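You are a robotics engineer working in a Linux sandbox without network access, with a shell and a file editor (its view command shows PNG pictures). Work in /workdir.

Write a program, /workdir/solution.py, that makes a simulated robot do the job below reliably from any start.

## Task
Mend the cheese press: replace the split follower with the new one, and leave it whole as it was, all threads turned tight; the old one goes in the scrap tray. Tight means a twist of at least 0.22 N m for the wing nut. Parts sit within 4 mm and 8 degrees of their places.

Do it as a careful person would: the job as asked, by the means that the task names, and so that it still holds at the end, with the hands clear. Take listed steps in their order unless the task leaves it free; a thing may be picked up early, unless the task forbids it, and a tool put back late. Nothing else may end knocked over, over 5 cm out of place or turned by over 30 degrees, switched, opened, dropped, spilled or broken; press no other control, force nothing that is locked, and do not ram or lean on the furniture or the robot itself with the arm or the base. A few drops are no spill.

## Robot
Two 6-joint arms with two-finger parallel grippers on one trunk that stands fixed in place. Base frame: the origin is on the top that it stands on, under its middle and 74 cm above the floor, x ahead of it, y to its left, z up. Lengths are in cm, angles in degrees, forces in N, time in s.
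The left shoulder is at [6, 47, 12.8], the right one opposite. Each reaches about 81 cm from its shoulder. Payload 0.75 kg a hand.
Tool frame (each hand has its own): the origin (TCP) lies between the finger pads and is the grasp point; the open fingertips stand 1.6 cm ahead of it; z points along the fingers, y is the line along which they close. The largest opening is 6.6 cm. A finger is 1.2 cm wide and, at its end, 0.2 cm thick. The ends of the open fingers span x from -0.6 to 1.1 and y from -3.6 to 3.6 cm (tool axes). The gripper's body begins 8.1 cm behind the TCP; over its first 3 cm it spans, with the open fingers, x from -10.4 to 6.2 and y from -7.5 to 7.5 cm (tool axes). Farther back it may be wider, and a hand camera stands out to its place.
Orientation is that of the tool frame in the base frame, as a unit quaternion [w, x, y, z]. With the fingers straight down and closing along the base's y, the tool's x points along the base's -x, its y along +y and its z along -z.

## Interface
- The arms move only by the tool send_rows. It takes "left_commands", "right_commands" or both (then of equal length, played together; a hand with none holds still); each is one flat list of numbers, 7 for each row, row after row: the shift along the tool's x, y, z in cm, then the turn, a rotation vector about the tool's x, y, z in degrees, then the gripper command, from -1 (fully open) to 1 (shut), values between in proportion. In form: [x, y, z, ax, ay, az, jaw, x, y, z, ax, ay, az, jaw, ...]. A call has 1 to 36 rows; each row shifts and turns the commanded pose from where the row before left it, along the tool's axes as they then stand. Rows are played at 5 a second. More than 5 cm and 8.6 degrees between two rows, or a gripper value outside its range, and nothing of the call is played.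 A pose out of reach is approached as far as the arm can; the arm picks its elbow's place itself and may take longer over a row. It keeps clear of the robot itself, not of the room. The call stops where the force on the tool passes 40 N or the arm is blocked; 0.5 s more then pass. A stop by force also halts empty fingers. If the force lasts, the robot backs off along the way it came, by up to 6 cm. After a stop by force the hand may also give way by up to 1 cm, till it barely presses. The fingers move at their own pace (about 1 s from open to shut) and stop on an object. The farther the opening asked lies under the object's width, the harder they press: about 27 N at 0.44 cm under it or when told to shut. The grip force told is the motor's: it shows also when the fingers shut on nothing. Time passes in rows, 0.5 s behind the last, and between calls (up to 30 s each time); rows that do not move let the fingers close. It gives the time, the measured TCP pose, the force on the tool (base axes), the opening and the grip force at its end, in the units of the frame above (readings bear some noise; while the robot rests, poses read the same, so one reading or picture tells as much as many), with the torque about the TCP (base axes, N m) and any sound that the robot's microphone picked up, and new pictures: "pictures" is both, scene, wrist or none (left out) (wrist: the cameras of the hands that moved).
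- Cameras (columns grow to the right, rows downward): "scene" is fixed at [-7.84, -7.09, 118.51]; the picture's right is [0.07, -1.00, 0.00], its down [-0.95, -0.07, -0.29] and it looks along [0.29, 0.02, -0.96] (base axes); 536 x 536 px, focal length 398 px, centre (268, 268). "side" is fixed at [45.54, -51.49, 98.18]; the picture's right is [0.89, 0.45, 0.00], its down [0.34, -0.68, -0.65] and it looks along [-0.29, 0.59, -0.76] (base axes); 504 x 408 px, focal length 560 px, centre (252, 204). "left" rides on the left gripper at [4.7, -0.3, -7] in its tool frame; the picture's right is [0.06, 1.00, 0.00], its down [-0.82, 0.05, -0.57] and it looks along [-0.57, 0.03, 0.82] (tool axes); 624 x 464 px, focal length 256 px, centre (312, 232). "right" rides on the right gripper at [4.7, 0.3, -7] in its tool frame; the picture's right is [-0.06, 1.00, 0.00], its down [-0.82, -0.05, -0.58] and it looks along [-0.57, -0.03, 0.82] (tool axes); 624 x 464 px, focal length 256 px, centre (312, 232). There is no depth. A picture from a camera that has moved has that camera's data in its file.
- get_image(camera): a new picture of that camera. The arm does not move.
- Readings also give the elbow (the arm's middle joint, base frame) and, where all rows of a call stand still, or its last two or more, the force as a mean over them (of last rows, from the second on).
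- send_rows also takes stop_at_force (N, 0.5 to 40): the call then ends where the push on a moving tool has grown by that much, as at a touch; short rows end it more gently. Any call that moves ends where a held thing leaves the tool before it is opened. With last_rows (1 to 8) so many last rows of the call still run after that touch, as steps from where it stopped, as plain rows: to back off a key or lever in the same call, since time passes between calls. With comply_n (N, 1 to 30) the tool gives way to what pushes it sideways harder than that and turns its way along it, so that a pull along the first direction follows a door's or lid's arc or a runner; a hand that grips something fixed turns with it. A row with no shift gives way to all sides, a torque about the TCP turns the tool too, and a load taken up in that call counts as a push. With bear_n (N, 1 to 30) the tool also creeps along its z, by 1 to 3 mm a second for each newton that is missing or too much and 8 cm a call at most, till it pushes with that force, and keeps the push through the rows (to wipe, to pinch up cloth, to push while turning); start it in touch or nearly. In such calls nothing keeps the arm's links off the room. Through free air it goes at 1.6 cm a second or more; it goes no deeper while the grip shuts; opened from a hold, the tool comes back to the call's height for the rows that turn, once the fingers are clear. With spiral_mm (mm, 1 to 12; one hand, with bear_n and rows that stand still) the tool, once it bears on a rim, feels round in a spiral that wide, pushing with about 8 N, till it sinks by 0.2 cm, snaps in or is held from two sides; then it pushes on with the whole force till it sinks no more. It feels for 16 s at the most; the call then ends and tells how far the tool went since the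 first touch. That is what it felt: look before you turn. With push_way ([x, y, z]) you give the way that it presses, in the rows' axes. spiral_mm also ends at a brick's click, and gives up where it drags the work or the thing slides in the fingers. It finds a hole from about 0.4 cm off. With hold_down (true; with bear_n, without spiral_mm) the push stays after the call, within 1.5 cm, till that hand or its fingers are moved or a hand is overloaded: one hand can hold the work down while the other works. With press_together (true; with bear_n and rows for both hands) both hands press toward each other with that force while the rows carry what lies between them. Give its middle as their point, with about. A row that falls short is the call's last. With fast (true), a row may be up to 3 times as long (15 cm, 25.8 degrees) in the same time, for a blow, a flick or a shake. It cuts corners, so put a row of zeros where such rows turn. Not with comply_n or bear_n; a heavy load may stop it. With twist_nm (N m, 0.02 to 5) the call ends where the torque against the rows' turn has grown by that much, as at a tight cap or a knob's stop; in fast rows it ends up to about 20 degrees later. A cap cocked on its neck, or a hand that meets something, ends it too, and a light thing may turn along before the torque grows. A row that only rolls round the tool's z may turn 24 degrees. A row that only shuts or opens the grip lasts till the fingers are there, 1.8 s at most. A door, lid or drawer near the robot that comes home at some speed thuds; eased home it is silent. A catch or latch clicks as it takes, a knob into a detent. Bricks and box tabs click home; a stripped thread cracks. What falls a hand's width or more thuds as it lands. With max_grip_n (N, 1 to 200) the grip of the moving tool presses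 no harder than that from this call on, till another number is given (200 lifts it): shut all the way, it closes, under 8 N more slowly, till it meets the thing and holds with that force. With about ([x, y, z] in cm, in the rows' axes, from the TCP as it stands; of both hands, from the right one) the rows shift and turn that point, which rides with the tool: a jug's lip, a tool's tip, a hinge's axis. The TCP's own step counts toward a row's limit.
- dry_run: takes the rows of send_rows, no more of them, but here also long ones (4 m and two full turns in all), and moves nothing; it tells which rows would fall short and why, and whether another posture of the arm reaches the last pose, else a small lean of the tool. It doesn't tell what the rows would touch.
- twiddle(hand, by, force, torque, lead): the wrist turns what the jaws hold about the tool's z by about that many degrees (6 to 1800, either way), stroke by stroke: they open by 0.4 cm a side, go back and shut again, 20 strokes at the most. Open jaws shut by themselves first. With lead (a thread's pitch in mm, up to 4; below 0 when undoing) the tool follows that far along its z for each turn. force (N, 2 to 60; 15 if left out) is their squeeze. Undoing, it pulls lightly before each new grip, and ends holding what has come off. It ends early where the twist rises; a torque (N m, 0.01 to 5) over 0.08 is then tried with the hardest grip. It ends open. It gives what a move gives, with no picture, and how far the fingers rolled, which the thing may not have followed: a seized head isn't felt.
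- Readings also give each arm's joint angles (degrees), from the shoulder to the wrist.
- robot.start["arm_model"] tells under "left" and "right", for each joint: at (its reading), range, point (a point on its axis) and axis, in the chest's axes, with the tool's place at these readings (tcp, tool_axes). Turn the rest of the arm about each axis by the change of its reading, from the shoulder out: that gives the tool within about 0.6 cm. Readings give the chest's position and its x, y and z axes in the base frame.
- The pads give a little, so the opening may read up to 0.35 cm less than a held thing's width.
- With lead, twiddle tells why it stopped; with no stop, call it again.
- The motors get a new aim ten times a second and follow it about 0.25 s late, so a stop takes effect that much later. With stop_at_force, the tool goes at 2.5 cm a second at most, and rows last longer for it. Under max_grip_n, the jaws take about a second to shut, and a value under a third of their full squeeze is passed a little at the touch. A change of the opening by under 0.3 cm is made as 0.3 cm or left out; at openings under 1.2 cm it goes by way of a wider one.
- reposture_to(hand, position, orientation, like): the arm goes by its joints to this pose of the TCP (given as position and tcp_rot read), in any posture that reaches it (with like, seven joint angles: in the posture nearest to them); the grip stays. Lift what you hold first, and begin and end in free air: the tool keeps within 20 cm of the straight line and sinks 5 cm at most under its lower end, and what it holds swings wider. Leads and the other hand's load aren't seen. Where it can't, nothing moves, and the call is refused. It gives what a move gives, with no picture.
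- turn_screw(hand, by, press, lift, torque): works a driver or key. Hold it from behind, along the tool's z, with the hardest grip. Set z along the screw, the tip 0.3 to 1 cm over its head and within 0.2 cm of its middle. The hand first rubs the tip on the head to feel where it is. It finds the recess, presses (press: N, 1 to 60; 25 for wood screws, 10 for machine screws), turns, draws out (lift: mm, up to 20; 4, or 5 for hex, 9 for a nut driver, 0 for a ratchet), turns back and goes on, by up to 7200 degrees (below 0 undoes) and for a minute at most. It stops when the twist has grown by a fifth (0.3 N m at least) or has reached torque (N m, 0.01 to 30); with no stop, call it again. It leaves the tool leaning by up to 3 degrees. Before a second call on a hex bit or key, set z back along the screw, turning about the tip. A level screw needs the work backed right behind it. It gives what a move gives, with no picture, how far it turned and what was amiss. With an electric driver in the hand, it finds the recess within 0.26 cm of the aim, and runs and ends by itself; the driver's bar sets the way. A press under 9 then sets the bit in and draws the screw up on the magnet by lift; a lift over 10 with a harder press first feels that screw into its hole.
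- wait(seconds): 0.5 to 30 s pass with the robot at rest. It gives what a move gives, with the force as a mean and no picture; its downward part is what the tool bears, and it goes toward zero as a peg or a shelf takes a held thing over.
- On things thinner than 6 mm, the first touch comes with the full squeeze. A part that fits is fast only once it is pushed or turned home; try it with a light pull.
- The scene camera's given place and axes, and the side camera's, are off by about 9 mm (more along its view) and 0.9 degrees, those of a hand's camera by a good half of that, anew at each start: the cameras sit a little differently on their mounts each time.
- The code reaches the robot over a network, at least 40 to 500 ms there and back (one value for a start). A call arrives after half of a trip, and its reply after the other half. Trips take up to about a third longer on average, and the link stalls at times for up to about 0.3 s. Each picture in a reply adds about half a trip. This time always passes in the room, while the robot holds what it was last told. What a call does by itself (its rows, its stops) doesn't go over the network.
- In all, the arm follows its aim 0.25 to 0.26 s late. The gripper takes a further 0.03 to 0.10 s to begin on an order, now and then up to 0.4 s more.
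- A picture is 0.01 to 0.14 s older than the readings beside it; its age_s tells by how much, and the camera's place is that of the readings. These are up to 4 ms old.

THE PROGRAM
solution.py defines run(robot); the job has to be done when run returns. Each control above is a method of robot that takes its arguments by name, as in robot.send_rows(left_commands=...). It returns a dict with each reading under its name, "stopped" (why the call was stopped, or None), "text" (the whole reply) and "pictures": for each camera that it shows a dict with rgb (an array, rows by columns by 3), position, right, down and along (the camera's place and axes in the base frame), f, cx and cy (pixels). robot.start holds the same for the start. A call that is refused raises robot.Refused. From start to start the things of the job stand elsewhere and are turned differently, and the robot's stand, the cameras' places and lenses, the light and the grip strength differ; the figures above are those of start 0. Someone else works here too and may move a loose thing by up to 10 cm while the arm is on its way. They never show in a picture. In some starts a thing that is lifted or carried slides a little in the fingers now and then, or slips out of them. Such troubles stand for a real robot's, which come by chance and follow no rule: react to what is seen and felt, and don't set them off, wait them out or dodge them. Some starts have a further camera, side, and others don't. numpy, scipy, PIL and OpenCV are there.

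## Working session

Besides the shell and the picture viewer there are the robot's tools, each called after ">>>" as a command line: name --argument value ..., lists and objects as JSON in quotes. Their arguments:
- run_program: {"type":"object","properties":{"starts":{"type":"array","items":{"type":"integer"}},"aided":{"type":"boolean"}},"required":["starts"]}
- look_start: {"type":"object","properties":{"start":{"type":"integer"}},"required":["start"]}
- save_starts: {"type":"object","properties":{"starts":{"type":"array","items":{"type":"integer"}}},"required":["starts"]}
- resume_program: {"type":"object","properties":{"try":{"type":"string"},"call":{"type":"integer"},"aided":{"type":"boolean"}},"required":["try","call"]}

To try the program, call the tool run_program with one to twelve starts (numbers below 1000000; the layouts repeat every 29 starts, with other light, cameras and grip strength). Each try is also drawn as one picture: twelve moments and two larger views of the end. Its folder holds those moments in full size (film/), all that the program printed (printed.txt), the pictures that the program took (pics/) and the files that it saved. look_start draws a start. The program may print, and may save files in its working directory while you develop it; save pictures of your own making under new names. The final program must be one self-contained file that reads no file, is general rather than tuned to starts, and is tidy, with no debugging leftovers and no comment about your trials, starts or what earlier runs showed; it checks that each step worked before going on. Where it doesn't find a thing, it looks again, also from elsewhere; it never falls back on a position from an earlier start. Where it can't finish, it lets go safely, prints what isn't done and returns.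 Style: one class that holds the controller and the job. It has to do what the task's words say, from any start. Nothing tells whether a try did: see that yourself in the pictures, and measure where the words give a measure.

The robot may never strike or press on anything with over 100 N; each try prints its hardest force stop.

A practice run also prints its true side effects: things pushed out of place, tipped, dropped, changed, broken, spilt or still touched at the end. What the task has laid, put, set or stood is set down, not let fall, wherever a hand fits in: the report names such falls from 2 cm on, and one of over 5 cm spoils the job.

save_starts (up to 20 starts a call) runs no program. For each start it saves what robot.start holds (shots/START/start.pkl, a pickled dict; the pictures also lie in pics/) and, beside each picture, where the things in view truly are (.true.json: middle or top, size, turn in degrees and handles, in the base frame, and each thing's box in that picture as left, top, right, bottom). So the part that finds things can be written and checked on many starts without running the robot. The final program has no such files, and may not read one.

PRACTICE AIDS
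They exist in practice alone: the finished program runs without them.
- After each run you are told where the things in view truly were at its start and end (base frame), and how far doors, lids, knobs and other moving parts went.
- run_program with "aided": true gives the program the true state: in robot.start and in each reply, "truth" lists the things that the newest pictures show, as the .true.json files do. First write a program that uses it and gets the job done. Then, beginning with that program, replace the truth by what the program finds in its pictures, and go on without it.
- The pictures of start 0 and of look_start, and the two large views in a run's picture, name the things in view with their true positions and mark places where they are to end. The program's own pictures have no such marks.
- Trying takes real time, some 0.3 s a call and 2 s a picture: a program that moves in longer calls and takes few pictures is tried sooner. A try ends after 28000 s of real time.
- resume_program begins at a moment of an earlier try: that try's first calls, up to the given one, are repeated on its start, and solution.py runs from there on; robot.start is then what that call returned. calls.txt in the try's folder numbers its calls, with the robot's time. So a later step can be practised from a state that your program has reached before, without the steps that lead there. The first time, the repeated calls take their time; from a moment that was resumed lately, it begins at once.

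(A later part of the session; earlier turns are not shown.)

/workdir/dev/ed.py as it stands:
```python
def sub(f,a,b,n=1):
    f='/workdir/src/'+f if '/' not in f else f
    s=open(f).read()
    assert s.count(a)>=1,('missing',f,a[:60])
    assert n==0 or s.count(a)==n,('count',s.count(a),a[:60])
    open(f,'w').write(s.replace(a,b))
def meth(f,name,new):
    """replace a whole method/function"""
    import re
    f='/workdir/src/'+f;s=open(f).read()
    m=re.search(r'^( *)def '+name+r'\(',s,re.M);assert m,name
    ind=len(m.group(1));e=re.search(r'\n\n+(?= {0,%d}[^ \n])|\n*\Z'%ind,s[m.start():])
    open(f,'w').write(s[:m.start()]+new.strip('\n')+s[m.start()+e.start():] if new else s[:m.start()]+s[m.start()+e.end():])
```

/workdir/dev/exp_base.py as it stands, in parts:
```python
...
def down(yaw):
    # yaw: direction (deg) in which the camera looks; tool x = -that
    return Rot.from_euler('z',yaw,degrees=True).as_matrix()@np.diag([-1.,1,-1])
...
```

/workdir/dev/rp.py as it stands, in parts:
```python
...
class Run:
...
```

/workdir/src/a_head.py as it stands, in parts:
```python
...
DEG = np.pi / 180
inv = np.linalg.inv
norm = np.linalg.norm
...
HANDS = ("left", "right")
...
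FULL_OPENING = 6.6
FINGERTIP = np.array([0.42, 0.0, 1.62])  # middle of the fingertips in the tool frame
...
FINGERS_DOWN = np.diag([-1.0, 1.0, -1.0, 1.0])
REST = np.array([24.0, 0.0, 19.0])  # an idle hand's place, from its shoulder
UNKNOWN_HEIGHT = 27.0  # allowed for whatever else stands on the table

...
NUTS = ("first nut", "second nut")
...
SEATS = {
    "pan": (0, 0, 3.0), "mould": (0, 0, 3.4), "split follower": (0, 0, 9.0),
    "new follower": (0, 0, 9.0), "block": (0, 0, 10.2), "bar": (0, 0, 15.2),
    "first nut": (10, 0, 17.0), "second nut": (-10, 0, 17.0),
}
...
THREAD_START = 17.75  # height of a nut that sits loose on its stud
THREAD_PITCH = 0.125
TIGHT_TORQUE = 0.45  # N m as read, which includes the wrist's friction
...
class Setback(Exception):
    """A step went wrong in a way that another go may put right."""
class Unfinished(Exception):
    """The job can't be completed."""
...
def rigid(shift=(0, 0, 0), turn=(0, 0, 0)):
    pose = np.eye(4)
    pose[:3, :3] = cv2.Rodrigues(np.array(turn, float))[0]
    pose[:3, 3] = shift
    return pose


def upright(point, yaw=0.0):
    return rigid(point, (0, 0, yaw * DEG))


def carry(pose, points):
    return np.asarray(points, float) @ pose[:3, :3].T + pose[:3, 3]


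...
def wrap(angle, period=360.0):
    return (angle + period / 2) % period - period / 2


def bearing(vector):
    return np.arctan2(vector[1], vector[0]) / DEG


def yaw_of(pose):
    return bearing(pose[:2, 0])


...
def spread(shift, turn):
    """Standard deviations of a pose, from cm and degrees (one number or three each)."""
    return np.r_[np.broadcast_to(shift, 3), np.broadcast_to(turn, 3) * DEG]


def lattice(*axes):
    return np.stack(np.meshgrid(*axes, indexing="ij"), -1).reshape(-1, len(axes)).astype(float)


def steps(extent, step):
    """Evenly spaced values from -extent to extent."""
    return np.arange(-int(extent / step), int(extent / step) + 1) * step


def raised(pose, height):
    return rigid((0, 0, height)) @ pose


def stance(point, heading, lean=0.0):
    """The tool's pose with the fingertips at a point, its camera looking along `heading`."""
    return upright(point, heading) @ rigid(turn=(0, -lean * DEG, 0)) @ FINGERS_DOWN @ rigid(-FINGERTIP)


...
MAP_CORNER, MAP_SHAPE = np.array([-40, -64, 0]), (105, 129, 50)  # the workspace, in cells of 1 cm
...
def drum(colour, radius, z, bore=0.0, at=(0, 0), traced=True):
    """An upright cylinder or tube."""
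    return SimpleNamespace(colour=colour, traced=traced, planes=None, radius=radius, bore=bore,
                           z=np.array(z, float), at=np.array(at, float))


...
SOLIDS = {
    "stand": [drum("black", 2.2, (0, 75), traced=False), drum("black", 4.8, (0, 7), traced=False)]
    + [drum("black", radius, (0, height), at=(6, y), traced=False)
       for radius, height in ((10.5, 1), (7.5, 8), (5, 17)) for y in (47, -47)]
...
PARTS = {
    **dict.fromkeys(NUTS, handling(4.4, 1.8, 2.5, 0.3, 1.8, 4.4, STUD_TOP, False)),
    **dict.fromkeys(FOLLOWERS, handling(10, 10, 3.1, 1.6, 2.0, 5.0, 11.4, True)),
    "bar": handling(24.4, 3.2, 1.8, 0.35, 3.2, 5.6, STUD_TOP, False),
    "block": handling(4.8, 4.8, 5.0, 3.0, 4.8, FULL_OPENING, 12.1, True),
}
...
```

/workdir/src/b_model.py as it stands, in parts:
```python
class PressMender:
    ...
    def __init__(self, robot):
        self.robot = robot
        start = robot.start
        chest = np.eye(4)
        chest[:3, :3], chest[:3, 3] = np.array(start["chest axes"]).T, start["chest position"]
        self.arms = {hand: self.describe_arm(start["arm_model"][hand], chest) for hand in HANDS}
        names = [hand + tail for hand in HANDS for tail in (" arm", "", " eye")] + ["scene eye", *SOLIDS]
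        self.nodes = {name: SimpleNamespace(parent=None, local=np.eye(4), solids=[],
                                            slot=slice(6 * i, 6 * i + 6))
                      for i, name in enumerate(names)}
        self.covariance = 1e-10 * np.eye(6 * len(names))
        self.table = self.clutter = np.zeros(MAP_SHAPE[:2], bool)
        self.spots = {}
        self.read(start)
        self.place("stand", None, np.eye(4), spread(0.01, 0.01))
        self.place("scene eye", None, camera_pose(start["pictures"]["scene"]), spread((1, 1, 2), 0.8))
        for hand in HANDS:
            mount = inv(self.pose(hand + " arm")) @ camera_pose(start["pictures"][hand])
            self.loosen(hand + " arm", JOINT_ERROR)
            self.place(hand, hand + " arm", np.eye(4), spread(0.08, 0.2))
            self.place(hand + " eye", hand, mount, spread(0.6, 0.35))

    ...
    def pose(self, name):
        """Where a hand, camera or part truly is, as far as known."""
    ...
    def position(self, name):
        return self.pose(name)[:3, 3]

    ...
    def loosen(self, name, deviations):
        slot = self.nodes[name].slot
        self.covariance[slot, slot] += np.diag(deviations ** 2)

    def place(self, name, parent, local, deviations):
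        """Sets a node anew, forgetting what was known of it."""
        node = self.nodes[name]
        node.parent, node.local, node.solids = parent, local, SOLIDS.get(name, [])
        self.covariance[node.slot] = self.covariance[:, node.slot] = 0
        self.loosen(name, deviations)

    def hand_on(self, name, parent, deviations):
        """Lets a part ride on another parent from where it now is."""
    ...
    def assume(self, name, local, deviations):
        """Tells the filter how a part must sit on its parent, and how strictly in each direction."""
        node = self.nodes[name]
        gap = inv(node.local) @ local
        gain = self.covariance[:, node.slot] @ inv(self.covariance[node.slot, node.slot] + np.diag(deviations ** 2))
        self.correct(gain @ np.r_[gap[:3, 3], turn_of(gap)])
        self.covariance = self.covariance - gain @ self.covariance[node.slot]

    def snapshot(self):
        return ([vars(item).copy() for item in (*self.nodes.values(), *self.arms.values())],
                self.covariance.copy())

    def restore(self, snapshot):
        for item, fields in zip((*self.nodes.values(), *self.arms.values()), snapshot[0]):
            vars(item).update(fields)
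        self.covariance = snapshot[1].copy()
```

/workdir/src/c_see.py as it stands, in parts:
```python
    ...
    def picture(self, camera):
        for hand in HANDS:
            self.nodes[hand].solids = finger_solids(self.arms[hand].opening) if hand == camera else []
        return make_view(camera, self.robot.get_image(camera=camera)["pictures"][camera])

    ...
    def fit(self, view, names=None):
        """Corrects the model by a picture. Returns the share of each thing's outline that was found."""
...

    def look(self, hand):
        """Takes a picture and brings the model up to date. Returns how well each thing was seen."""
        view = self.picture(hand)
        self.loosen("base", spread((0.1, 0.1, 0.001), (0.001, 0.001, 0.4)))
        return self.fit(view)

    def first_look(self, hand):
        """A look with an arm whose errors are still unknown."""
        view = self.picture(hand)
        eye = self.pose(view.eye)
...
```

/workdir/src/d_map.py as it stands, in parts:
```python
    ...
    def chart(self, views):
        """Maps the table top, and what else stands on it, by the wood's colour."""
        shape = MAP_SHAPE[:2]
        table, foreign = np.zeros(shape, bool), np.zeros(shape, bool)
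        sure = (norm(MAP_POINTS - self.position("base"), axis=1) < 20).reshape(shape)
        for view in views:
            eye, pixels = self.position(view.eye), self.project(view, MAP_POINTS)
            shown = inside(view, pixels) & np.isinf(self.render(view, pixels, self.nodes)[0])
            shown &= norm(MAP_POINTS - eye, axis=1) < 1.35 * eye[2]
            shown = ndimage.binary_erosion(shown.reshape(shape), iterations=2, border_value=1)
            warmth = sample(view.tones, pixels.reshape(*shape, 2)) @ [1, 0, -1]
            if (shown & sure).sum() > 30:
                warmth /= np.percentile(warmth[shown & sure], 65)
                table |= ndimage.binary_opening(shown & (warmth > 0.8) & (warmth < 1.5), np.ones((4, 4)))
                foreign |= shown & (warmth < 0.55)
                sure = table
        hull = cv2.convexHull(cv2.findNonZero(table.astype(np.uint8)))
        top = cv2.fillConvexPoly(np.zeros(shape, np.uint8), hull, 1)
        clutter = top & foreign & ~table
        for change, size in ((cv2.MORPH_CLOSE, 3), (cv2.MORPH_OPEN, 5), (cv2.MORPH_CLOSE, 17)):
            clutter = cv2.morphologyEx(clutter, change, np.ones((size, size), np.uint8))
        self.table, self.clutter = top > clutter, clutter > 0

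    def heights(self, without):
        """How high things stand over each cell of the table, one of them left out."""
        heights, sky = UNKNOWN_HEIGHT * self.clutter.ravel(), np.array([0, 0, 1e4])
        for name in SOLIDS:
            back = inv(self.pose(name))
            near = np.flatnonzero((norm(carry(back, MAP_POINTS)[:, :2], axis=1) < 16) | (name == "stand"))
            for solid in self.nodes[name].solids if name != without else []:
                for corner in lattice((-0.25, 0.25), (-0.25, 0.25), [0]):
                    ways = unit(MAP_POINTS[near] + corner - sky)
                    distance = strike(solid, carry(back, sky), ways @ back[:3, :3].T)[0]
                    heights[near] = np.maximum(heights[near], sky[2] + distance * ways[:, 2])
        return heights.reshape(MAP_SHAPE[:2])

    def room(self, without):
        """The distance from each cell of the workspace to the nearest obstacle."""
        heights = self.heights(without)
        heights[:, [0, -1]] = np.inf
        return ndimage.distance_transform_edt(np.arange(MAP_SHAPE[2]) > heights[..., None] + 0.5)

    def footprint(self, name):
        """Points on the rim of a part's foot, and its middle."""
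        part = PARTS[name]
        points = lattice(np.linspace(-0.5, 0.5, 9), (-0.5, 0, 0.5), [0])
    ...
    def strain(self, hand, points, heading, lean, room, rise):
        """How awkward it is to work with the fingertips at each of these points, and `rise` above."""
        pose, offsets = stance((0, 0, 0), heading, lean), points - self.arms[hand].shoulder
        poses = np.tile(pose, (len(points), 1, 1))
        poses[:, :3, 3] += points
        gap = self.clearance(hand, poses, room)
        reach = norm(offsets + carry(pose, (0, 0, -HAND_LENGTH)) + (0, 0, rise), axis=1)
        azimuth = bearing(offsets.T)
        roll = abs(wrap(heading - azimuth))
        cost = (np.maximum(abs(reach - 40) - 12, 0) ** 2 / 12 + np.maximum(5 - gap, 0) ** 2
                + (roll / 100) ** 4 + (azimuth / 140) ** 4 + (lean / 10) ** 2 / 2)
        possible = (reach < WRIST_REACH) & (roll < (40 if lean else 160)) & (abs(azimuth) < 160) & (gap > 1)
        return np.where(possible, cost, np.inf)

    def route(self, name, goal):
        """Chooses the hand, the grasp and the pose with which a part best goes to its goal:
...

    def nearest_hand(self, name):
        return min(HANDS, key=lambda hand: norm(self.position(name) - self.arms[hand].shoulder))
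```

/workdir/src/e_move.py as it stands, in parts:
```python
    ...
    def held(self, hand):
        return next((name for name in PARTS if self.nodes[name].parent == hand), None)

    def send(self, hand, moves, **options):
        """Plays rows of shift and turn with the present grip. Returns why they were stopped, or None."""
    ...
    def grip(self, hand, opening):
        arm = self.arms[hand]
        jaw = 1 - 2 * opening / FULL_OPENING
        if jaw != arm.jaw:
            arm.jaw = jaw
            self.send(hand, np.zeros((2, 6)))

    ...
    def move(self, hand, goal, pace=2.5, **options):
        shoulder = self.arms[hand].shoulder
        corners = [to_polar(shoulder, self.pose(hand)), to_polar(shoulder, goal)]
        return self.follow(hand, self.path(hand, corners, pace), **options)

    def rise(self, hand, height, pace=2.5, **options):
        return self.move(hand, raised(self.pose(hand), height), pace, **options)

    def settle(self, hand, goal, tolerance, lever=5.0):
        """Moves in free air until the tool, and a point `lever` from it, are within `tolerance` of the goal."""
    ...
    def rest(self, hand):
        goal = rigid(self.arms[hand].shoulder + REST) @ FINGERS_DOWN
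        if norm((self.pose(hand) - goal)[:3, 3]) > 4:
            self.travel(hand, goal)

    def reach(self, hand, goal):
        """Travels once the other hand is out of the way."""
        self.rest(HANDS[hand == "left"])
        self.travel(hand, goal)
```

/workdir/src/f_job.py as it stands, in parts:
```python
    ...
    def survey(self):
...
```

View /tmp/a.png

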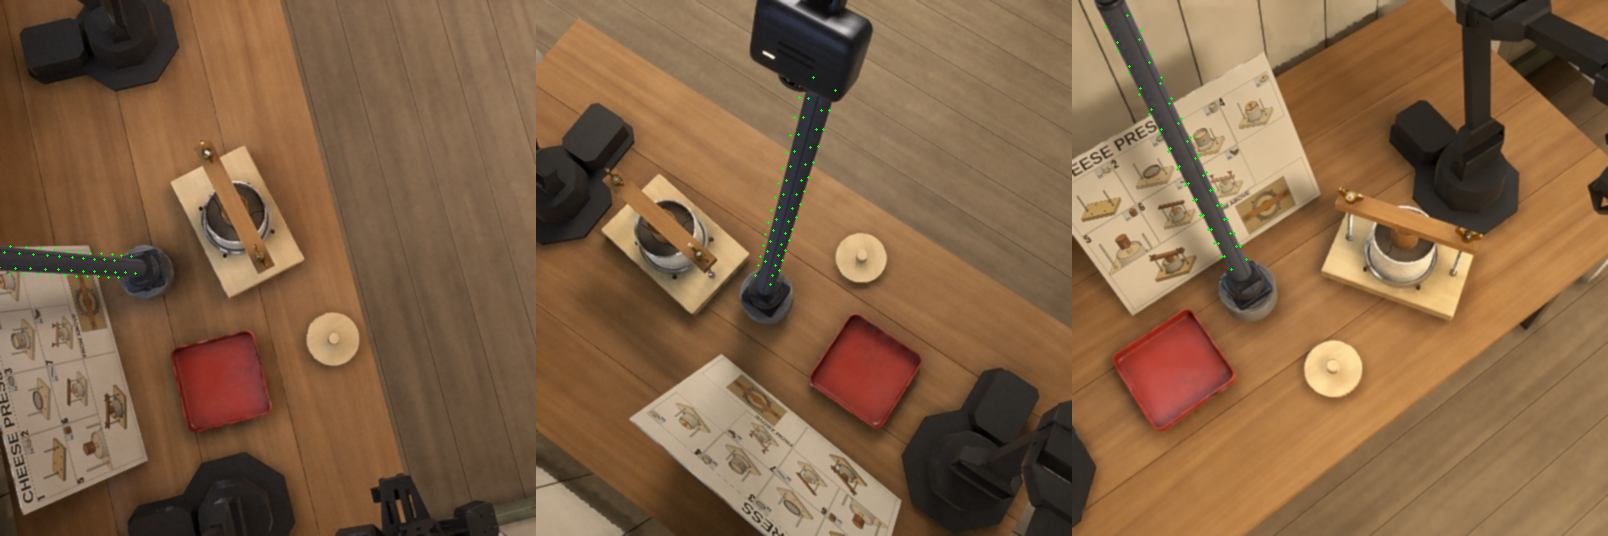

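```bash
cd /workdir/src && PYTHONPATH=../dev python3 - <<'EOF'
from ed import *
sub('a_head.py','''    "stand": [drum("black", 2.2, (0, 75), traced=False), drum("black", 4.8, (0, 7), traced=False)]
''','''    "mast": [drum("black", MAST_RADIUS, (0, 60), traced=False)],
    "stand": [drum("black", 4.8, (0, 8), traced=False)]
''')
sub('a_head.py','''UNKNOWN_HEIGHT =''','''MAST_FOOT, MAST_LEAN, MAST_RADIUS = (0, 0, 8.3), (0, -20 * DEG, 0), 2.2  # the trunk's camera mast
UNKNOWN_HEIGHT =''')
sub('b_model.py','''        self.place("scene eye"''','''        self.place("mast", "stand", rigid(MAST_FOOT, MAST_LEAN), spread(0.01, 0.01))
        self.place("scene eye"''')
sub('d_map.py','''if name != without else []''','''if name not in (without, "mast") else []''')
meth('d_map.py','room','''
    def room(self, without):
        """The distance from each cell of the workspace to the nearest obstacle."""
        heights = self.heights(without)
        heights[:, [0, -1]] = np.inf
        room = ndimage.distance_transform_edt(np.arange(MAP_SHAPE[2]) > heights[..., None] + 0.5)
        cells = carry(inv(self.pose("mast")), MAP_CORNER + lattice(*map(range, MAP_SHAPE)))
        return np.minimum(room, norm(cells[:, :2], axis=1).reshape(MAP_SHAPE) - MAST_RADIUS - 1)
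''')
sub('d_map.py','''np.maximum(abs(reach - 40) - 12, 0) ** 2 / 12''','''np.maximum(abs(reach - 36) - 13, 0) ** 2 / 25''')
sub('d_map.py','''(lean / 10) ** 2 / 2)''','''lean / 5)''')
sub('d_map.py','''(warmth < 1.5), np.ones((4, 4)))
''','''(warmth < 1.5), np.ones((4, 4)))
                patches = ndimage.label(table)[0]
                table &= np.bincount(patches.ravel())[patches] > 100
''')
sub('d_map.py','''    def nearest_hand(''','''    def window(self, nut):
        """The hand for a nut, and the middle heading of the half turn that it best rolls through."""
        room, point, options = self.room(nut), carry(self.pose("base"), [SEATS[nut]]), []
        for hand, roll in itertools.product(HANDS, steps(60, 10)):
            heading = bearing(point[0] - self.arms[hand].shoulder) + roll
            cost = sum(self.strain(hand, point, heading + turn, 0, room, 3.5)[0] for turn in steps(90, 30))
            options.append((cost, hand, heading))
        cost, hand, heading = min(options)
        if np.isinf(cost):
            raise Unfinished(f"the {nut} is out of reach")
        return hand, heading

    def nearest_hand(''')
meth('c_see.py','look','''
    def look(self, hand):
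        """Takes a picture and brings the model up to date. Returns how well each thing was seen."""
        view = self.picture(hand)
        self.loosen("base", spread((0.1, 0.1, 0.001), (0.001, 0.001, 0.4)))
        if self.held(hand):
            self.loosen(self.held(hand), spread(0.1, 1))
        return self.fit(view)
''')
meth('f_job.py','mend','''
    def over_nut(self, nut, heading):
        """The tool's pose for turning a nut: its roll axis lies along the stud."""
        point = carry(self.pose("base"), (*SEATS[nut][:2], self.nodes[nut].local[2, 3] + 0.4))
        return stance(point, heading) @ rigid((FINGERTIP[0], 0, 0))

    def straddle(self, nut, way):
        """Sets open fingers on both sides of a nut's hub, ready to turn it this way.
        Returns the hand and the heading at which its strokes end."""
        hand, middle = self.window(nut)
        heading = middle - way * 25 + wrap(yaw_of(self.pose(nut)) - middle + way * 25, 180)
        heading = np.clip(heading, middle - 95, middle + 95)
        self.grip(hand, FULL_OPENING)
        self.reach(hand, raised(self.over_nut(nut, middle), 4.5))
        self.look(hand)
        self.roll(hand, heading - middle)
        self.look(hand)
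        self.move(hand, raised(self.over_nut(nut, heading), 1.2))
        self.look(hand)
        self.settle(hand, self.over_nut(nut, heading), 0.1)
        return hand, middle + way * 90

    def stroke(self, hand, nut, way, end, pace=22.5, **options):
        """Grips a nut and turns it up to the heading `end`. Returns how far it went."""
        before = self.arms[hand].angles[5]
        angle = way * (wrap(way * (end - yaw_of(self.pose(hand) @ FINGERS_DOWN)) - 90) + 90)
        self.grip(hand, 0)
        stopped = self.roll(hand, angle, pace, **options)
        turned = (self.arms[hand].angles[5] - before) / DEG
        node = self.nodes[nut]
        height = np.clip(node.local[2, 3] + turned / 360 * THREAD_PITCH, SEATS[nut][2], THREAD_START)
        yaw = yaw_of(inv(self.pose("base")) @ self.pose(hand))
        self.place(nut, "base", upright((*SEATS[nut][:2], height), yaw), spread((0.02, 0.02, 0.03), (0.1, 0.1, 12)))
        return turned, stopped

    def wind_back(self, hand, nut, way, end):
        self.grip(hand, FULL_OPENING)
        self.roll(hand, wrap(end - way * 90 - yaw_of(self.pose(hand) @ FINGERS_DOWN)) - way * 90)
        self.settle(hand, self.over_nut(nut, end - way * 180), 0.12)

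    def unscrew(self, nut):
        hand, end = self.straddle(nut, 1)
        turned = 0
        for count in range(20):
            turned += self.stroke(hand, nut, 1, end)[0]
            self.wind_back(hand, nut, 1, end)
            if count % 4 == 0:
                self.look(hand)
            if turned > 6.3 * 360:
                break
        self.stroke(hand, nut, 1, end - 90)
        self.grip(hand, FULL_OPENING)
        self.rise(hand, 4)
        self.look(hand)

    def run_down(self, nut):
        hand, end = self.straddle(nut, -1)
        for count in range(10):
            self.stroke(hand, nut, -1, end, twist_nm=0.25)
            self.wind_back(hand, nut, -1, end)
            if count % 4 == 1:
                self.look(hand)
        self.rise(hand, 4)

    def tighten(self, nut):
        hand, end = self.straddle(nut, -1)
        arm = self.arms[hand]
        for count in range(8):
            stopped = self.stroke(hand, nut, -1, end, 8, twist_nm=0.2)[1]
            if stopped:
                for _ in range(15):
                    self.send(hand, [(0, 0, 0, 0, 0, 3)] + [np.zeros(6)] * 2)
                    if arm.twist > TIGHT_TORQUE:
                        self.roll(hand, 3)
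                        self.grip(hand, FULL_OPENING)
                        self.rise(hand, 4)
                        self.look(hand)
                        return
            self.wind_back(hand, nut, -1, end)
        raise Unfinished(f"the {nut} did not come tight")

    def take(self, hand, name, grasp):
        part, arm = PARTS[name], self.arms[hand]
        self.grip(hand, part.opening)
        self.reach(hand, raised(self.pose(name) @ grasp, 7))
        self.look(hand)
        self.move(hand, raised(self.pose(name) @ grasp, part.height - part.tips + 0.7))
        self.look(hand)
        self.settle(hand, self.pose(name) @ grasp, 0.1)
        self.grip(hand, 0)
        if abs(arm.opening - part.width) > 0.6:
            self.grip(hand, part.opening)
            self.rise(hand, 4)
            raise Setback(f"the fingers missed the {name}")
        lift = part.entry + 1.5 - self.position(name)[2] if self.nodes[name].parent == "base" else 2
        self.hand_on(name, hand, spread(0.15, 2))
        self.rise(hand, lift, 0.5)
        self.look(hand)

    def put(self, hand, name, parent, local):
        part = PARTS[name]

        def goal(height):
            return raised(self.pose(parent) @ local, height) @ inv(self.nodes[name].local)

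        entry = part.entry - local[2, 3] if parent == "base" else 0
        self.reach(hand, goal(entry + (1.8 if parent == "base" else 3.5)))
        self.look(hand)
        if parent == "base":
            self.settle(hand, goal(entry + 0.7), 0.12)
            self.look(hand)
            self.settle(hand, goal(entry + 0.3), 0.06, 10 if name == "bar" else 4)
            self.move(hand, goal(entry - 0.5), 0.25, stop_at_force=10)
            self.look(hand)
        self.move(hand, goal(-0.15), 0.4, stop_at_force=12)
        self.look(hand)
        self.hand_on(name, parent, spread(0.15, 2))
        self.assume(name, local, spread((10, 10, 0.05), (0.2, 0.2, 90)))
        self.grip(hand, part.opening)
        self.rise(hand, part.height - part.tips + 2, 1.5)
        self.look(hand)

    def bring(self, name, goal):
        for _ in range(3):
            plan = self.route(name, goal)
            direct = plan is not None
            plan = plan or self.route(name, "relay")
            if not plan:
                raise Unfinished(f"the {name} can't be brought to the {goal}")
            if goal == "press" and name in NUTS:
                plan.local[2, 3] = THREAD_START
            self.take(plan.hand, name, plan.grasp)
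            self.put(plan.hand, name, plan.parent, plan.local)
            self.spots.pop(name, None)
            if direct:
                return

    def reserve(self):
        """Keeps room on the table for the big parts before the small ones are put down."""
        before = self.snapshot()
        for name in (*NUTS, "bar", "block"):
            self.nodes[name].solids = []
        if not self.route("split follower", "tray"):
            self.route("split follower", "relay")
        self.restore(before)
        self.route("bar", "table")

    def mend(self):
        self.survey()
        self.reserve()
        for nut in NUTS:
            self.unscrew(nut)
            self.bring(nut, "table")
        for name, goal in (("bar", "table"), ("block", "table"), ("split follower", "tray"),
                           ("new follower", "press"), ("block", "press"), ("bar", "press")):
            self.bring(name, goal)
        for nut in NUTS:
            self.bring(nut, "press")
            self.run_down(nut)
        for nut in NUTS[::-1]:
            self.tighten(nut)
        for hand in HANDS:
            self.rest(hand)
''')
EOF
../dev/build.sh
```

```text
(no output)
```

>>> run_program --starts '[0,2,5,10,13,22]' --aided true

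```text
start 0: the program ran to its end; ended at 360 s after 252 calls; force stops 0; side effects: none; picture: runs/008_start0/film.png
truly, at the start (base frame, cm): press base middle [10.6, 21.1, 9.3], turned 28.0 degrees; whey pan middle [10.6, 21.1, 3.8], turned 28.0 degrees; cheese mould middle [10.6, 21.1, 7.4], turned 28.0 degrees; new follower middle [25.0, -5.3, 1.6], turned -116.0 degrees; pusher block middle [10.6, 21.1, 12.7], turned 28.0 degrees; press bar middle [10.6, 21.1, 16.1], turned 28.0 degrees; wing nut middle [1.8, 16.3, 18.2], turned 28.0 degrees; wing nut middle [19.4, 25.8, 18.2], turned 28.0 degrees; split follower middle [10.6, 21.1, 10.5], turned 28.0 degrees; scrap top [4.0, -18.0, 0.4], turned 90.0 degrees
truly, at the end (base frame, cm): press base middle [8.3, 23.4, 9.3], turned 16.0 degrees; whey pan middle [8.3, 23.3, 3.8], turned 15.0 degrees; cheese mould middle [7.9, 23.1, 7.4], turned 13.0 degrees; new follower middle [25.0, -5.3, 1.6], turned -116.0 degrees; pusher block middle [8.1, 23.1, 12.7], turned 12.0 degrees; press bar middle [8.3, 23.4, 16.1], turned 15.0 degrees; wing nut middle [-1.3, 20.6, 18.2], turned 20.0 degrees; wing nut middle [24.6, 10.9, 1.2], turned -61.0 degrees; split follower middle [8.0, 23.0, 10.5], turned 12.0 degrees; scrap top [4.0, -18.0, 0.4], turned 90.0 degrees; leaflet middle [-20.6, 8.5, 13.3], turned 97.0 degrees; scrap tray middle [4.0, -18.0, 1.3], turned 90.0 degrees

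start 2: the program ran to its end; ended at 510 s after 323 calls; force stops 0; side effects: none; picture: runs/008_start2/film.png
truly, at the start (base frame, cm): press base middle [19.0, 5.5, 9.3], turned 103.0 degrees; whey pan middle [19.0, 5.5, 3.8], turned 103.0 degrees; cheese mould middle [19.0, 5.5, 7.4], turned 103.0 degrees; new follower middle [31.2, -20.5, 1.6], turned 18.0 degrees; pusher block middle [19.0, 5.5, 12.7], turned 103.0 degrees; press bar middle [19.0, 5.5, 16.1], turned 103.0 degrees; wing nut middle [21.2, -4.2, 18.2], turned 103.0 degrees; wing nut middle [16.7, 15.2, 18.2], turned 103.0 degrees; split follower middle [19.0, 5.5, 10.5], turned 103.0 degrees; scrap top [9.0, -23.0, 0.4], turned 90.0 degrees; scrap tray middle [9.0, -23.0, 1.3], turned 90.0 degrees
truly, at the end (base frame, cm): press base middle [21.7, 3.0, 9.3], turned 144.0 degrees; whey pan middle [21.9, 2.9, 3.8], turned 145.0 degrees; cheese mould middle [22.3, 3.0, 7.4], turned 148.0 degrees; new follower middle [31.2, -20.5, 1.6], turned 18.0 degrees; pusher block middle [22.6, 2.9, 12.7], turned 145.0 degrees; press bar middle [21.8, 3.0, 16.1], turned 144.0 degrees; wing nut middle [29.8, -2.9, 18.4], turned -44.0 degrees; wing nut middle [30.0, 20.3, 1.2], turned 105.0 degrees; split follower middle [22.5, 3.0, 10.5], turned 144.0 degrees; scrap top [9.0, -23.0, 0.4], turned 90.0 degrees; scrap tray middle [9.0, -23.0, 1.3], turned 90.0 degrees; leaflet middle [-18.3, -13.4, 13.3], turned 93.0 degrees

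start 5: the program ran to its end; ended at 586 s after 363 calls; force stops 0; side effects: none; picture: runs/008_start5/film.png
truly, at the start (base frame, cm): press base middle [18.2, -12.9, 9.3], turned -108.0 degrees; whey pan middle [18.2, -12.9, 3.8], turned -108.0 degrees; cheese mould middle [18.2, -12.9, 7.4], turned -108.0 degrees; new follower middle [2.8, 29.4, 1.6], turned 27.0 degrees; pusher block middle [18.2, -12.9, 12.7], turned -108.0 degrees; press bar middle [18.2, -12.9, 16.1], turned -108.0 degrees; wing nut middle [21.4, -3.4, 18.2], turned -108.0 degrees; wing nut middle [15.1, -22.4, 18.2], turned -108.0 degrees; split follower middle [18.2, -12.9, 10.5], turned -108.0 degrees; scrap top [21.0, 23.0, 0.4], turned -90.0 degrees; scrap tray middle [21.0, 23.0, 1.3], turned -90.0 degrees; leaflet middle [48.9, 12.5, 13.3], turned -82.0 degrees
truly, at the end (base frame, cm): press base middle [19.9, -13.0, 9.3], turned -87.0 degrees; whey pan middle [19.9, -13.1, 3.8], turned -87.0 degrees; cheese mould middle [19.9, -13.2, 7.4], turned -86.0 degrees; new follower middle [2.8, 29.4, 1.6], turned 27.0 degrees; pusher block middle [20.2, -13.1, 12.7], turned -87.0 degrees; press bar middle [20.0, -13.1, 16.1], turned -87.0 degrees; wing nut middle [0.2, -20.1, 1.2], turned -91.0 degrees; wing nut middle [20.4, -23.0, 18.7], turned -110.0 degrees; split follower middle [20.1, -13.2, 10.5], turned -88.0 degrees; scrap top [21.0, 23.0, 0.4], turned -90.0 degrees; scrap tray middle [21.0, 23.0, 1.3], turned -90.0 degrees

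start 10: the program ran to its end; ended at 37 s after 17 calls; force stops 0; side effects: none; picture: runs/008_start10/film.png
truly, at the start (base frame, cm): press base middle [1.3, -20.8, 9.3], turned -98.0 degrees; whey pan middle [1.3, -20.8, 3.8], turned -98.0 degrees; cheese mould middle [1.3, -20.8, 7.4], turned -98.0 degrees; new follower middle [-16.8, 10.6, 1.6], turned 40.0 degrees; pusher block middle [1.3, -20.8, 12.7], turned -98.0 degrees; press bar middle [1.3, -20.8, 16.1], turned -98.0 degrees; wing nut middle [2.6, -10.9, 18.2], turned -98.0 degrees; wing nut middle [0.0, -30.7, 18.2], turned -98.0 degrees; split follower middle [1.3, -20.8, 10.5], turned -98.0 degrees; scrap top [1.0, 23.0, 0.4], turned -90.0 degrees; leaflet middle [24.8, 19.2, 13.3], turned -94.0 degrees
truly, at the end (base frame, cm): press base middle [1.3, -20.8, 9.3], turned -98.0 degrees; whey pan middle [1.3, -20.8, 3.8], turned -98.0 degrees; cheese mould middle [1.3, -20.8, 7.4], turned -98.0 degrees; new follower middle [-16.8, 10.6, 1.6], turned 40.0 degrees; pusher block middle [1.3, -20.8, 12.7], turned -98.0 degrees; press bar middle [1.3, -20.8, 16.1], turned -98.0 degrees; wing nut middle [2.6, -10.9, 18.2], turned -98.0 degrees; wing nut middle [0.0, -30.7, 18.2], turned -98.0 degrees; split follower middle [1.3, -20.8, 10.5], turned -98.0 degrees; scrap top [1.0, 23.0, 0.4], turned -90.0 degrees; leaflet middle [24.8, 19.2, 13.3], turned -94.0 degrees

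start 13: the program ran to its end; ended at 964 s after 692 calls; force stops 0; side effects: none; picture: runs/008_start13/film.png
truly, at the start (base frame, cm): press base middle [10.7, 22.0, 9.3], turned 148.0 degrees; whey pan middle [10.7, 22.0, 3.8], turned 148.0 degrees; cheese mould middle [10.7, 22.0, 7.4], turned 148.0 degrees; new follower middle [16.8, -3.5, 1.6], turned -32.0 degrees; pusher block middle [10.7, 22.0, 12.7], turned 148.0 degrees; press bar middle [10.7, 22.0, 16.1], turned 148.0 degrees; wing nut middle [19.2, 16.6, 18.2], turned 148.0 degrees; wing nut middle [2.2, 27.3, 18.2], turned 148.0 degrees; split follower middle [10.7, 22.0, 10.5], turned 148.0 degrees; scrap top [9.0, -23.0, 0.4], turned 90.0 degrees
truly, at the end (base frame, cm): press base middle [13.4, 21.9, 9.3], turned 139.0 degrees; whey pan middle [13.4, 21.9, 3.8], turned 139.0 degrees; cheese mould middle [13.4, 21.9, 7.4], turned 139.0 degrees; new follower middle [13.3, 21.8, 10.5], turned -71.0 degrees; pusher block middle [13.3, 21.8, 12.7], turned 98.0 degrees; press bar middle [13.3, 22.0, 16.1], turned 140.0 degrees; wing nut middle [21.0, 15.4, 18.1], turned 125.0 degrees; wing nut middle [5.8, 28.5, 18.4], turned -171.0 degrees; split follower middle [9.5, -22.8, 2.0], turned 14.0 degrees; scrap top [9.0, -23.0, 0.4], turned 90.0 degrees; scrap tray middle [9.0, -23.0, 1.3], turned 90.0 degrees

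start 22: the program ran to its end; ended at 1129 s after 708 calls; force stops 0; side effects: none; picture: runs/008_start22/film.png
truly, at the start (base frame, cm): press base middle [10.9, 26.2, 9.3], turned 32.0 degrees; whey pan middle [10.9, 26.2, 3.8], turned 32.0 degrees; cheese mould middle [10.9, 26.2, 7.4], turned 32.0 degrees; new follower middle [20.2, 4.0, 1.6], turned 87.0 degrees; pusher block middle [10.9, 26.2, 12.7], turned 32.0 degrees; press bar middle [10.9, 26.2, 16.1], turned 32.0 degrees; wing nut middle [2.5, 20.8, 18.2], turned 32.0 degrees; wing nut middle [19.4, 31.5, 18.2], turned 32.0 degrees; split follower middle [10.9, 26.2, 10.5], turned 32.0 degrees; scrap top [4.0, -18.0, 0.4], turned 90.0 degrees
truly, at the end (base frame, cm): press base middle [10.1, 26.3, 9.3], turned 30.0 degrees; whey pan middle [10.1, 26.3, 3.8], turned 30.0 degrees; cheese mould middle [10.1, 26.3, 7.4], turned 30.0 degrees; new follower middle [10.1, 26.1, 10.5], turned 55.0 degrees; pusher block middle [10.2, 26.2, 12.7], turned 27.0 degrees; press bar middle [10.0, 26.3, 16.1], turned 30.0 degrees; wing nut middle [1.4, 21.3, 18.1], turned -5.0 degrees; wing nut middle [18.7, 31.3, 18.4], turned 64.0 degrees; split follower middle [6.8, -17.9, 2.0], turned 74.0 degrees; scrap top [4.1, -18.0, 0.4], turned 90.0 degrees; leaflet middle [-19.0, 1.9, 13.3], turned 90.0 degrees; scrap tray middle [4.1, -18.0, 1.3], turned 90.0 degrees
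```

```bash
cd /workdir; grep -E '!!!!|END' runs/008_*/printed.txt; cat > dev/nutlog.py <<'EOF'
from rp import *
R=Run(sys.argv[1]);a,b=int(sys.argv[2]),int(sys.argv[3])
for i,(name,kw,o,wh) in enumerate(R.calls[a-1:b],a):
    if name!='send_rows': print(i,name,wh.split('/')[-1]);continue
    h='left' if 'left_commands' in kw else 'right';p=np.array(o[h+'_position']);T=o['truth']
    n=min([t for t in T if t['name']=='wing nut'],key=lambda t:norm(t['centre']-p));B=[t for t in T if t['name']=='press base'][0]
    rows=np.array(kw[h+'_commands']).reshape(-1,7)
    print(i,'/'.join(w[:5] for w in wh.split('/')[-2:]),'%.0f'%rows[:,5].sum(),p,'j%.0f'%o[h+'_joint angles'][6],'F',np.round(o[h+'_wrist_force']).astype(int),'T',o[h+'_ft_torque'][2],'w',o[h+'_gripper_width'],'| nut-p',np.round(n['centre']-p,1),'%.0f'%n['yaw'],'base',B['centre'][:2],B['yaw'],B['tilt'] or '',(o['stopped'] or '')[20:70])
EOF
cd dev; python3 nutlog.py 008_start0 18 90
```

```text
runs/008_start0/printed.txt:!!!! Setback 252 the fingers missed the second nut
runs/008_start0/printed.txt:!!!! CRASH Traceback (most recent call last):
runs/008_start0/printed.txt:END clock 359.8 real 399 cpu 20 pictures 35
runs/008_start10/printed.txt:!!!! Unfinished 17 the first nut is out of reach
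runs/008_start10/printed.txt:!!!! CRASH Traceback (most recent call last):
runs/008_start10/printed.txt:END clock 34.6 real 40 cpu 11 pictures 11
runs/008_start13/printed.txt:!!!! Unfinished 692 the second nut did not come tight
runs/008_start13/printed.txt:!!!! CRASH Traceback (most recent call last):
runs/008_start13/printed.txt:END clock 964.0 real 1218 cpu 49 pictures 118
runs/008_start2/printed.txt:!!!! Setback 323 the fingers missed the second nut
runs/008_start2/printed.txt:!!!! CRASH Traceback (most recent call last):
runs/008_start2/printed.txt:END clock 509.5 real 524 cpu 20 pictures 36
runs/008_start22/printed.txt:!!!! Unfinished 708 the second nut did not come tight
runs/008_start22/printed.txt:!!!! CRASH Traceback (most recent call last):
runs/008_start22/printed.txt:END clock 1128.7 real 1389 cpu 48 pictures 118
runs/008_start5/printed.txt:!!!! Setback 363 the fingers missed the second nut
runs/008_start5/printed.txt:!!!! CRASH Traceback (most recent call last):
runs/008_start5/printed.txt:END clock 585.5 real 664 cpu 19 pictures 37
18 reach/trave 57 [18.69 25.66 23.08] j2 F [ 5 -8  5] T 0.01 w 6.59 | nut-p [ 0.7  0.1 -4.9] 28 base [10.6, 21.1] 28.0  
19 get_image look
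20 strad/roll 93 [18.66 25.78 23.05] j-90 F [ 5 -8  3] T 0.01 w 6.59 | nut-p [ 0.7  0.  -4.9] 28 base [10.6, 21.1] 28.0  
21 get_image look
22 strad/move 0 [19.31 25.91 19.86] j-92 F [ 0 -1  6] T 0.02 w 6.59 | nut-p [ 0.1 -0.1 -1.7] 28 base [10.6, 21.1] 28.0  
23 get_image look
24 settl/move -1 [19.39 25.9  18.6 ] j-92 F [ 0 -1  6] T -0.05 w 6.59 | nut-p [ 0.  -0.1 -0.4] 28 base [10.6, 21.1] 28.0  
25 settl/move 0 [19.2 26.  18.6] j-92 F [ 6 -8  3] T -0.05 w 6.59 | nut-p [ 0.2 -0.2 -0.4] 28 base [10.6, 21.1] 28.0  
26 settl/move 0 [19.08 25.89 18.8 ] j-92 F [-3  7 -6] T -0.02 w 6.59 | nut-p [ 0.3 -0.1 -0.6] 28 base [10.6, 21.1] 28.0  
27 settl/move 0 [19.24 25.95 18.68] j-92 F [-4  5 -3] T 0.02 w 6.59 | nut-p [ 0.2 -0.1 -0.5] 28 base [10.6, 21.1] 28.0  
28 strok/grip 0 [19.37 25.92 18.67] j-92 F [ 0 -1  2] T -0.01 w 1.68 | nut-p [ 0.  -0.1 -0.5] 28 base [10.6, 21.1] 28.0  
29 strok/roll -183 [19.01 25.77 18.71] j90 F [-4  2  0] T -0.06 w 1.57 | nut-p [ 0.4  0.  -0.4] -175 base [10.6, 21.1] 28.0  
30 wind_/grip 0 [19.33 25.94 18.72] j90 F [-2  2 -2] T -0.01 w 6.59 | nut-p [ 0.1 -0.1 -0.4] -175 base [10.6, 21.1] 28.0  
31 wind_/roll 180 [19.45 25.96 18.75] j-89 F [-2  2  1] T -0.04 w 6.59 | nut-p [-0.1 -0.2 -0.4] -175 base [10.6, 21.1] 28.0  
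32 settl/move 1 [19.13 25.83 18.76] j-89 F [ 4 -5 -2] T -0.01 w 6.59 | nut-p [ 0.3 -0.  -0.5] -175 base [10.6, 21.1] 28.0  
33 get_image look
34 strok/grip 0 [18.95 25.75 18.83] j-89 F [ 4 -5  0] T -0.04 w 1.6 | nut-p [ 0.4  0.1 -0.5] -173 base [10.6, 21.1] 28.0  
35 strok/roll -180 [19.47 26.27 18.86] j90 F [4 3 0] T -0.1 w 1.6 | nut-p [-0.2 -0.2 -0.6] 7 base [10.6, 21.2] 29.0  
36 wind_/grip 0 [18.94 25.9  18.89] j91 F [ 2 -3  0] T -0.03 w 6.59 | nut-p [ 0.4  0.2 -0.6] 8 base [10.6, 21.2] 29.0  
37 wind_/roll 180 [18.87 25.8  18.91] j-88 F [ 0 -2  0] T -0.02 w 6.59 | nut-p [ 0.4  0.3 -0.6] 8 base [10.6, 21.2] 29.0  
38 settl/move -0 [19.29 25.86 18.91] j-89 F [-3  3  1] T 0.03 w 6.59 | nut-p [ 0.   0.2 -0.6] 8 base [10.6, 21.2] 29.0  
39 strok/grip 0 [19.43 25.97 18.75] j-89 F [-2  4  0] T -0.02 w 1.57 | nut-p [ 0.1 -0.1 -0.4] 8 base [10.7, 21.2] 28.0  
40 strok/roll -180 [19.35 25.92 18.78] j90 F [-2  2  4] T -0.04 w 1.57 | nut-p [ 0.1 -0.  -0.4] -173 base [10.7, 21.2] 28.0  
41 wind_/grip 0 [19.44 25.87 18.81] j91 F [-2  2  1] T 0.01 w 6.59 | nut-p [ 0.1  0.  -0.4] -173 base [10.7, 21.2] 28.0  
42 wind_/roll 180 [19.55 25.82 18.79] j-89 F [0 0 0] T -0.02 w 6.59 | nut-p [-0.1  0.1 -0.4] -173 base [10.7, 21.2] 28.0  
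43 settl/move 1 [19.16 25.9  19.06] j-89 F [ 3 -2 -5] T 0.02 w 6.59 | nut-p [ 0.3  0.  -0.7] -173 base [10.7, 21.2] 28.0  
44 settl/move 0 [19.09 25.88 18.9 ] j-89 F [-3  7 -6] T 0.0 w 6.59 | nut-p [ 0.4  0.  -0.5] -173 base [10.7, 21.2] 28.0  
45 settl/move -1 [19.28 25.77 18.88] j-89 F [ 1 -4  0] T -0.04 w 6.59 | nut-p [ 0.2  0.1 -0.5] -173 base [10.7, 21.2] 28.0  
46 settl/move 1 [19.18 25.93 18.93] j-89 F [ 6 -8  2] T 0.03 w 6.59 | nut-p [ 0.3 -0.  -0.5] -173 base [10.7, 21.2] 28.0  
47 strok/grip 0 [19.21 25.97 18.92] j-89 F [ 6 -8  0] T -0.03 w 1.6 | nut-p [ 0.3  0.  -0.5] -172 base [10.7, 21.2] 29.0  
48 strok/roll -180 [19.41 26.26 18.97] j90 F [ 6 -4  2] T -0.02 w 1.6 | nut-p [-0.  -0.1 -0.5] 7 base [10.7, 21.3] 29.0  
49 wind_/grip 0 [19.11 26.11 19.  ] j90 F [ 6 -7  3] T -0.01 w 6.59 | nut-p [ 0.3  0.1 -0.5] 7 base [10.7, 21.3] 29.0  
50 wind_/roll 180 [19.07 26.14 19.  ] j-89 F [ 2 -3  0] T -0.03 w 6.59 | nut-p [ 0.3  0.1 -0.5] 7 base [10.7, 21.3] 29.0  
51 settl/move 1 [19.37 25.71 18.82] j-90 F [-4  6 -3] T -0.02 w 6.59 | nut-p [ 0.   0.5 -0.3] 7 base [10.7, 21.3] 29.0  
52 settl/move -1 [19.24 25.91 19.06] j-89 F [ 6 -7  3] T -0.03 w 6.59 | nut-p [ 0.2  0.3 -0.6] 7 base [10.7, 21.3] 29.0  
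53 strok/grip 0 [19.11 26.09 19.07] j-89 F [ 2 -4  0] T 0.0 w 1.6 | nut-p [ 0.4  0.1 -0.6] 8 base [10.7, 21.3] 29.0  
54 strok/roll -180 [19.45 26.41 19.13] j91 F [6 0 6] T 0.0 w 1.6 | nut-p [-0.1 -0.1 -0.6] -172 base [10.7, 21.4] 29.0  
55 wind_/grip 0 [19.45 26.41 19.13] j91 F [ 0 -1  1] T 0.02 w 6.55 | nut-p [-0.1 -0.1 -0.6] -172 base [10.7, 21.4] 29.0  
56 wind_/roll 181 [19.03 26.09 19.13] j-89 F [ 0 -1  0] T 0.03 w 6.55 | nut-p [ 0.4  0.2 -0.6] -172 base [10.7, 21.4] 29.0  
57 settl/move -1 [19.49 25.64 19.04] j-90 F [-3  3 -2] T 0.01 w 6.55 | nut-p [-0.1  0.7 -0.5] -172 base [10.7, 21.4] 29.0  
58 settl/move 0 [19.27 25.97 18.96] j-89 F [ 6 -7  3] T -0.04 w 6.55 | nut-p [ 0.1  0.3 -0.5] -172 base [10.7, 21.4] 29.0  
59 settl/move -0 [19.07 25.87 19.  ] j-89 F [ 0  0 -7] T -0.06 w 6.55 | nut-p [ 0.3  0.4 -0.5] -172 base [10.7, 21.4] 29.0  
60 settl/move 0 [19.2  25.86 19.04] j-89 F [-5  6 -4] T 0.01 w 6.55 | nut-p [ 0.2  0.4 -0.5] -172 base [10.7, 21.4] 29.0  
61 get_image look
62 strok/grip 0 [19.31 25.88 18.99] j-90 F [0 2 0] T 0.01 w 1.6 | nut-p [ 0.4  0.1 -0.5] -172 base [10.9, 21.3] 28.0  
63 strok/roll -180 [19.79 26.2  19.01] j90 F [2 6 0] T -0.06 w 1.6 | nut-p [-0.1 -0.2 -0.4] 8 base [10.9, 21.3] 28.0  
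64 wind_/grip 0 [19.41 25.76 19.02] j90 F [-3  5 -5] T -0.02 w 6.59 | nut-p [ 0.3  0.2 -0.4] 9 base [10.9, 21.3] 28.0  
65 wind_/roll 180 [19.34 25.7  19.09] j-89 F [-2  1 -2] T -0.01 w 6.59 | nut-p [ 0.4  0.3 -0.5] 9 base [10.9, 21.3] 28.0  
66 settl/move 0 [19.18 26.23 19.16] j-90 F [ 5 -8  5] T 0.02 w 6.59 | nut-p [ 0.5 -0.2 -0.6] 9 base [10.9, 21.3] 28.0  
67 strok/grip 0 [19.36 26.24 19.12] j-90 F [ 5 -7  0] T -0.04 w 1.6 | nut-p [ 0.3 -0.  -0.5] 9 base [10.9, 21.4] 29.0  
68 strok/roll -180 [19.57 26.48 19.14] j90 F [ 7 -5  4] T -0.04 w 1.6 | nut-p [ 0.  -0.1 -0.5] -171 base [10.9, 21.5] 29.0  
69 wind_/grip 0 [19.57 26.48 19.14] j90 F [1 0 1] T 0.0 w 6.59 | nut-p [ 0.  -0.1 -0.5] -171 base [10.9, 21.5] 29.0  
70 wind_/roll 180 [19.3  26.43 19.15] j-90 F [ 4 -5  4] T 0.0 w 6.59 | nut-p [ 0.3 -0.  -0.5] -171 base [10.9, 21.5] 29.0  
71 settl/move -0 [19.02 26.08 19.16] j-90 F [-3  8 -6] T -0.03 w 6.59 | nut-p [ 0.6  0.3 -0.6] -171 base [10.9, 21.5] 29.0  
72 settl/move -0 [19.33 26.16 19.13] j-90 F [ 1 -4  0] T 0.01 w 6.59 | nut-p [ 0.3  0.2 -0.5] -171 base [10.9, 21.5] 29.0  
73 strok/grip 0 [19.43 26.26 19.15] j-90 F [ 1 -1  0] T 0.03 w 1.6 | nut-p [ 0.3  0.  -0.5] -171 base [10.9, 21.4] 29.0  
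74 strok/roll -180 [19.64 26.38 19.21] j89 F [1 1 0] T -0.1 w 1.6 | nut-p [ 0.1 -0.1 -0.5] 8 base [10.9, 21.4] 29.0  
75 wind_/grip 0 [19.53 26.26 19.21] j90 F [ 1 -1  0] T -0.01 w 6.55 | nut-p [ 0.2  0.  -0.5] 8 base [10.9, 21.4] 29.0  
76 wind_/roll 180 [19.46 26.25 19.23] j-90 F [ 1  0 -2] T 0.01 w 6.55 | nut-p [ 0.2  0.1 -0.5] 8 base [10.9, 21.4] 29.0  
77 settl/move 1 [19.12 26.24 19.17] j-90 F [ 6 -7  4] T -0.01 w 6.55 | nut-p [ 0.6  0.1 -0.5] 8 base [10.9, 21.4] 29.0  
78 settl/move -2 [19.23 26.11 19.19] j-90 F [-6  6 -6] T 0.01 w 6.55 | nut-p [ 0.5  0.2 -0.5] 8 base [10.9, 21.4] 29.0  
79 strok/grip 0 [19.3  26.21 19.2 ] j-90 F [0 2 1] T -0.02 w 1.6 | nut-p [ 0.4  0.1 -0.5] 8 base [10.9, 21.4] 29.0  
80 strok/roll -180 [19.77 26.5  19.25] j90 F [4 1 2] T -0.03 w 1.6 | nut-p [-0.1 -0.2 -0.4] -171 base [10.9, 21.5] 29.0  
81 wind_/grip 0 [19.39 26.14 19.26] j91 F [ 2 -1  1] T -0.03 w 6.59 | nut-p [ 0.3  0.2 -0.5] -171 base [10.9, 21.5] 29.0  
82 wind_/roll 181 [19.37 26.1  19.22] j-90 F [-2  3 -3] T 0.03 w 6.59 | nut-p [ 0.3  0.2 -0.4] -171 base [10.9, 21.5] 29.0  
83 settl/move 1 [19.15 26.27 19.36] j-90 F [ 6 -8  4] T -0.02 w 6.59 | nut-p [ 0.6  0.  -0.6] -171 base [10.9, 21.5] 29.0  
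84 settl/move -1 [19.15 26.21 19.25] j-90 F [-3  5 -4] T -0.05 w 6.59 | nut-p [ 0.6  0.1 -0.4] -171 base [10.9, 21.5] 29.0  
85 get_image look
86 strok/grip 0 [19.14 26.21 19.22] j-90 F [-2  2 -1] T 0.0 w 1.6 | nut-p [ 0.6  0.2 -0.4] -171 base [10.9, 21.5] 29.0  
87 strok/roll -180 [19.91 26.77 19.29] j90 F [4 6 6] T -0.05 w 1.6 | nut-p [-0.2 -0.3 -0.5] 9 base [11.0, 21.6] 30.0  
88 wind_/grip 0 [19.38 26.19 19.28] j90 F [-1  0  0] T 0.01 w 6.59 | nut-p [ 0.3  0.3 -0.5] 9 base [11.0, 21.6] 30.0  
89 wind_/roll 180 [19.25 26.09 19.24] j-89 F [-2  2 -3] T -0.02 w 6.59 | nut-p [ 0.4  0.4 -0.4] 9 base [11.0, 21.6] 30.0  
90 settl/move 1 [19.47 26.29 19.45] j-91 F [ 4 -8  2] T 0.04 w 6.59 | nut-p [ 0.2  0.2 -0.6] 9 base [11.0, 21.6] 30.0  
```

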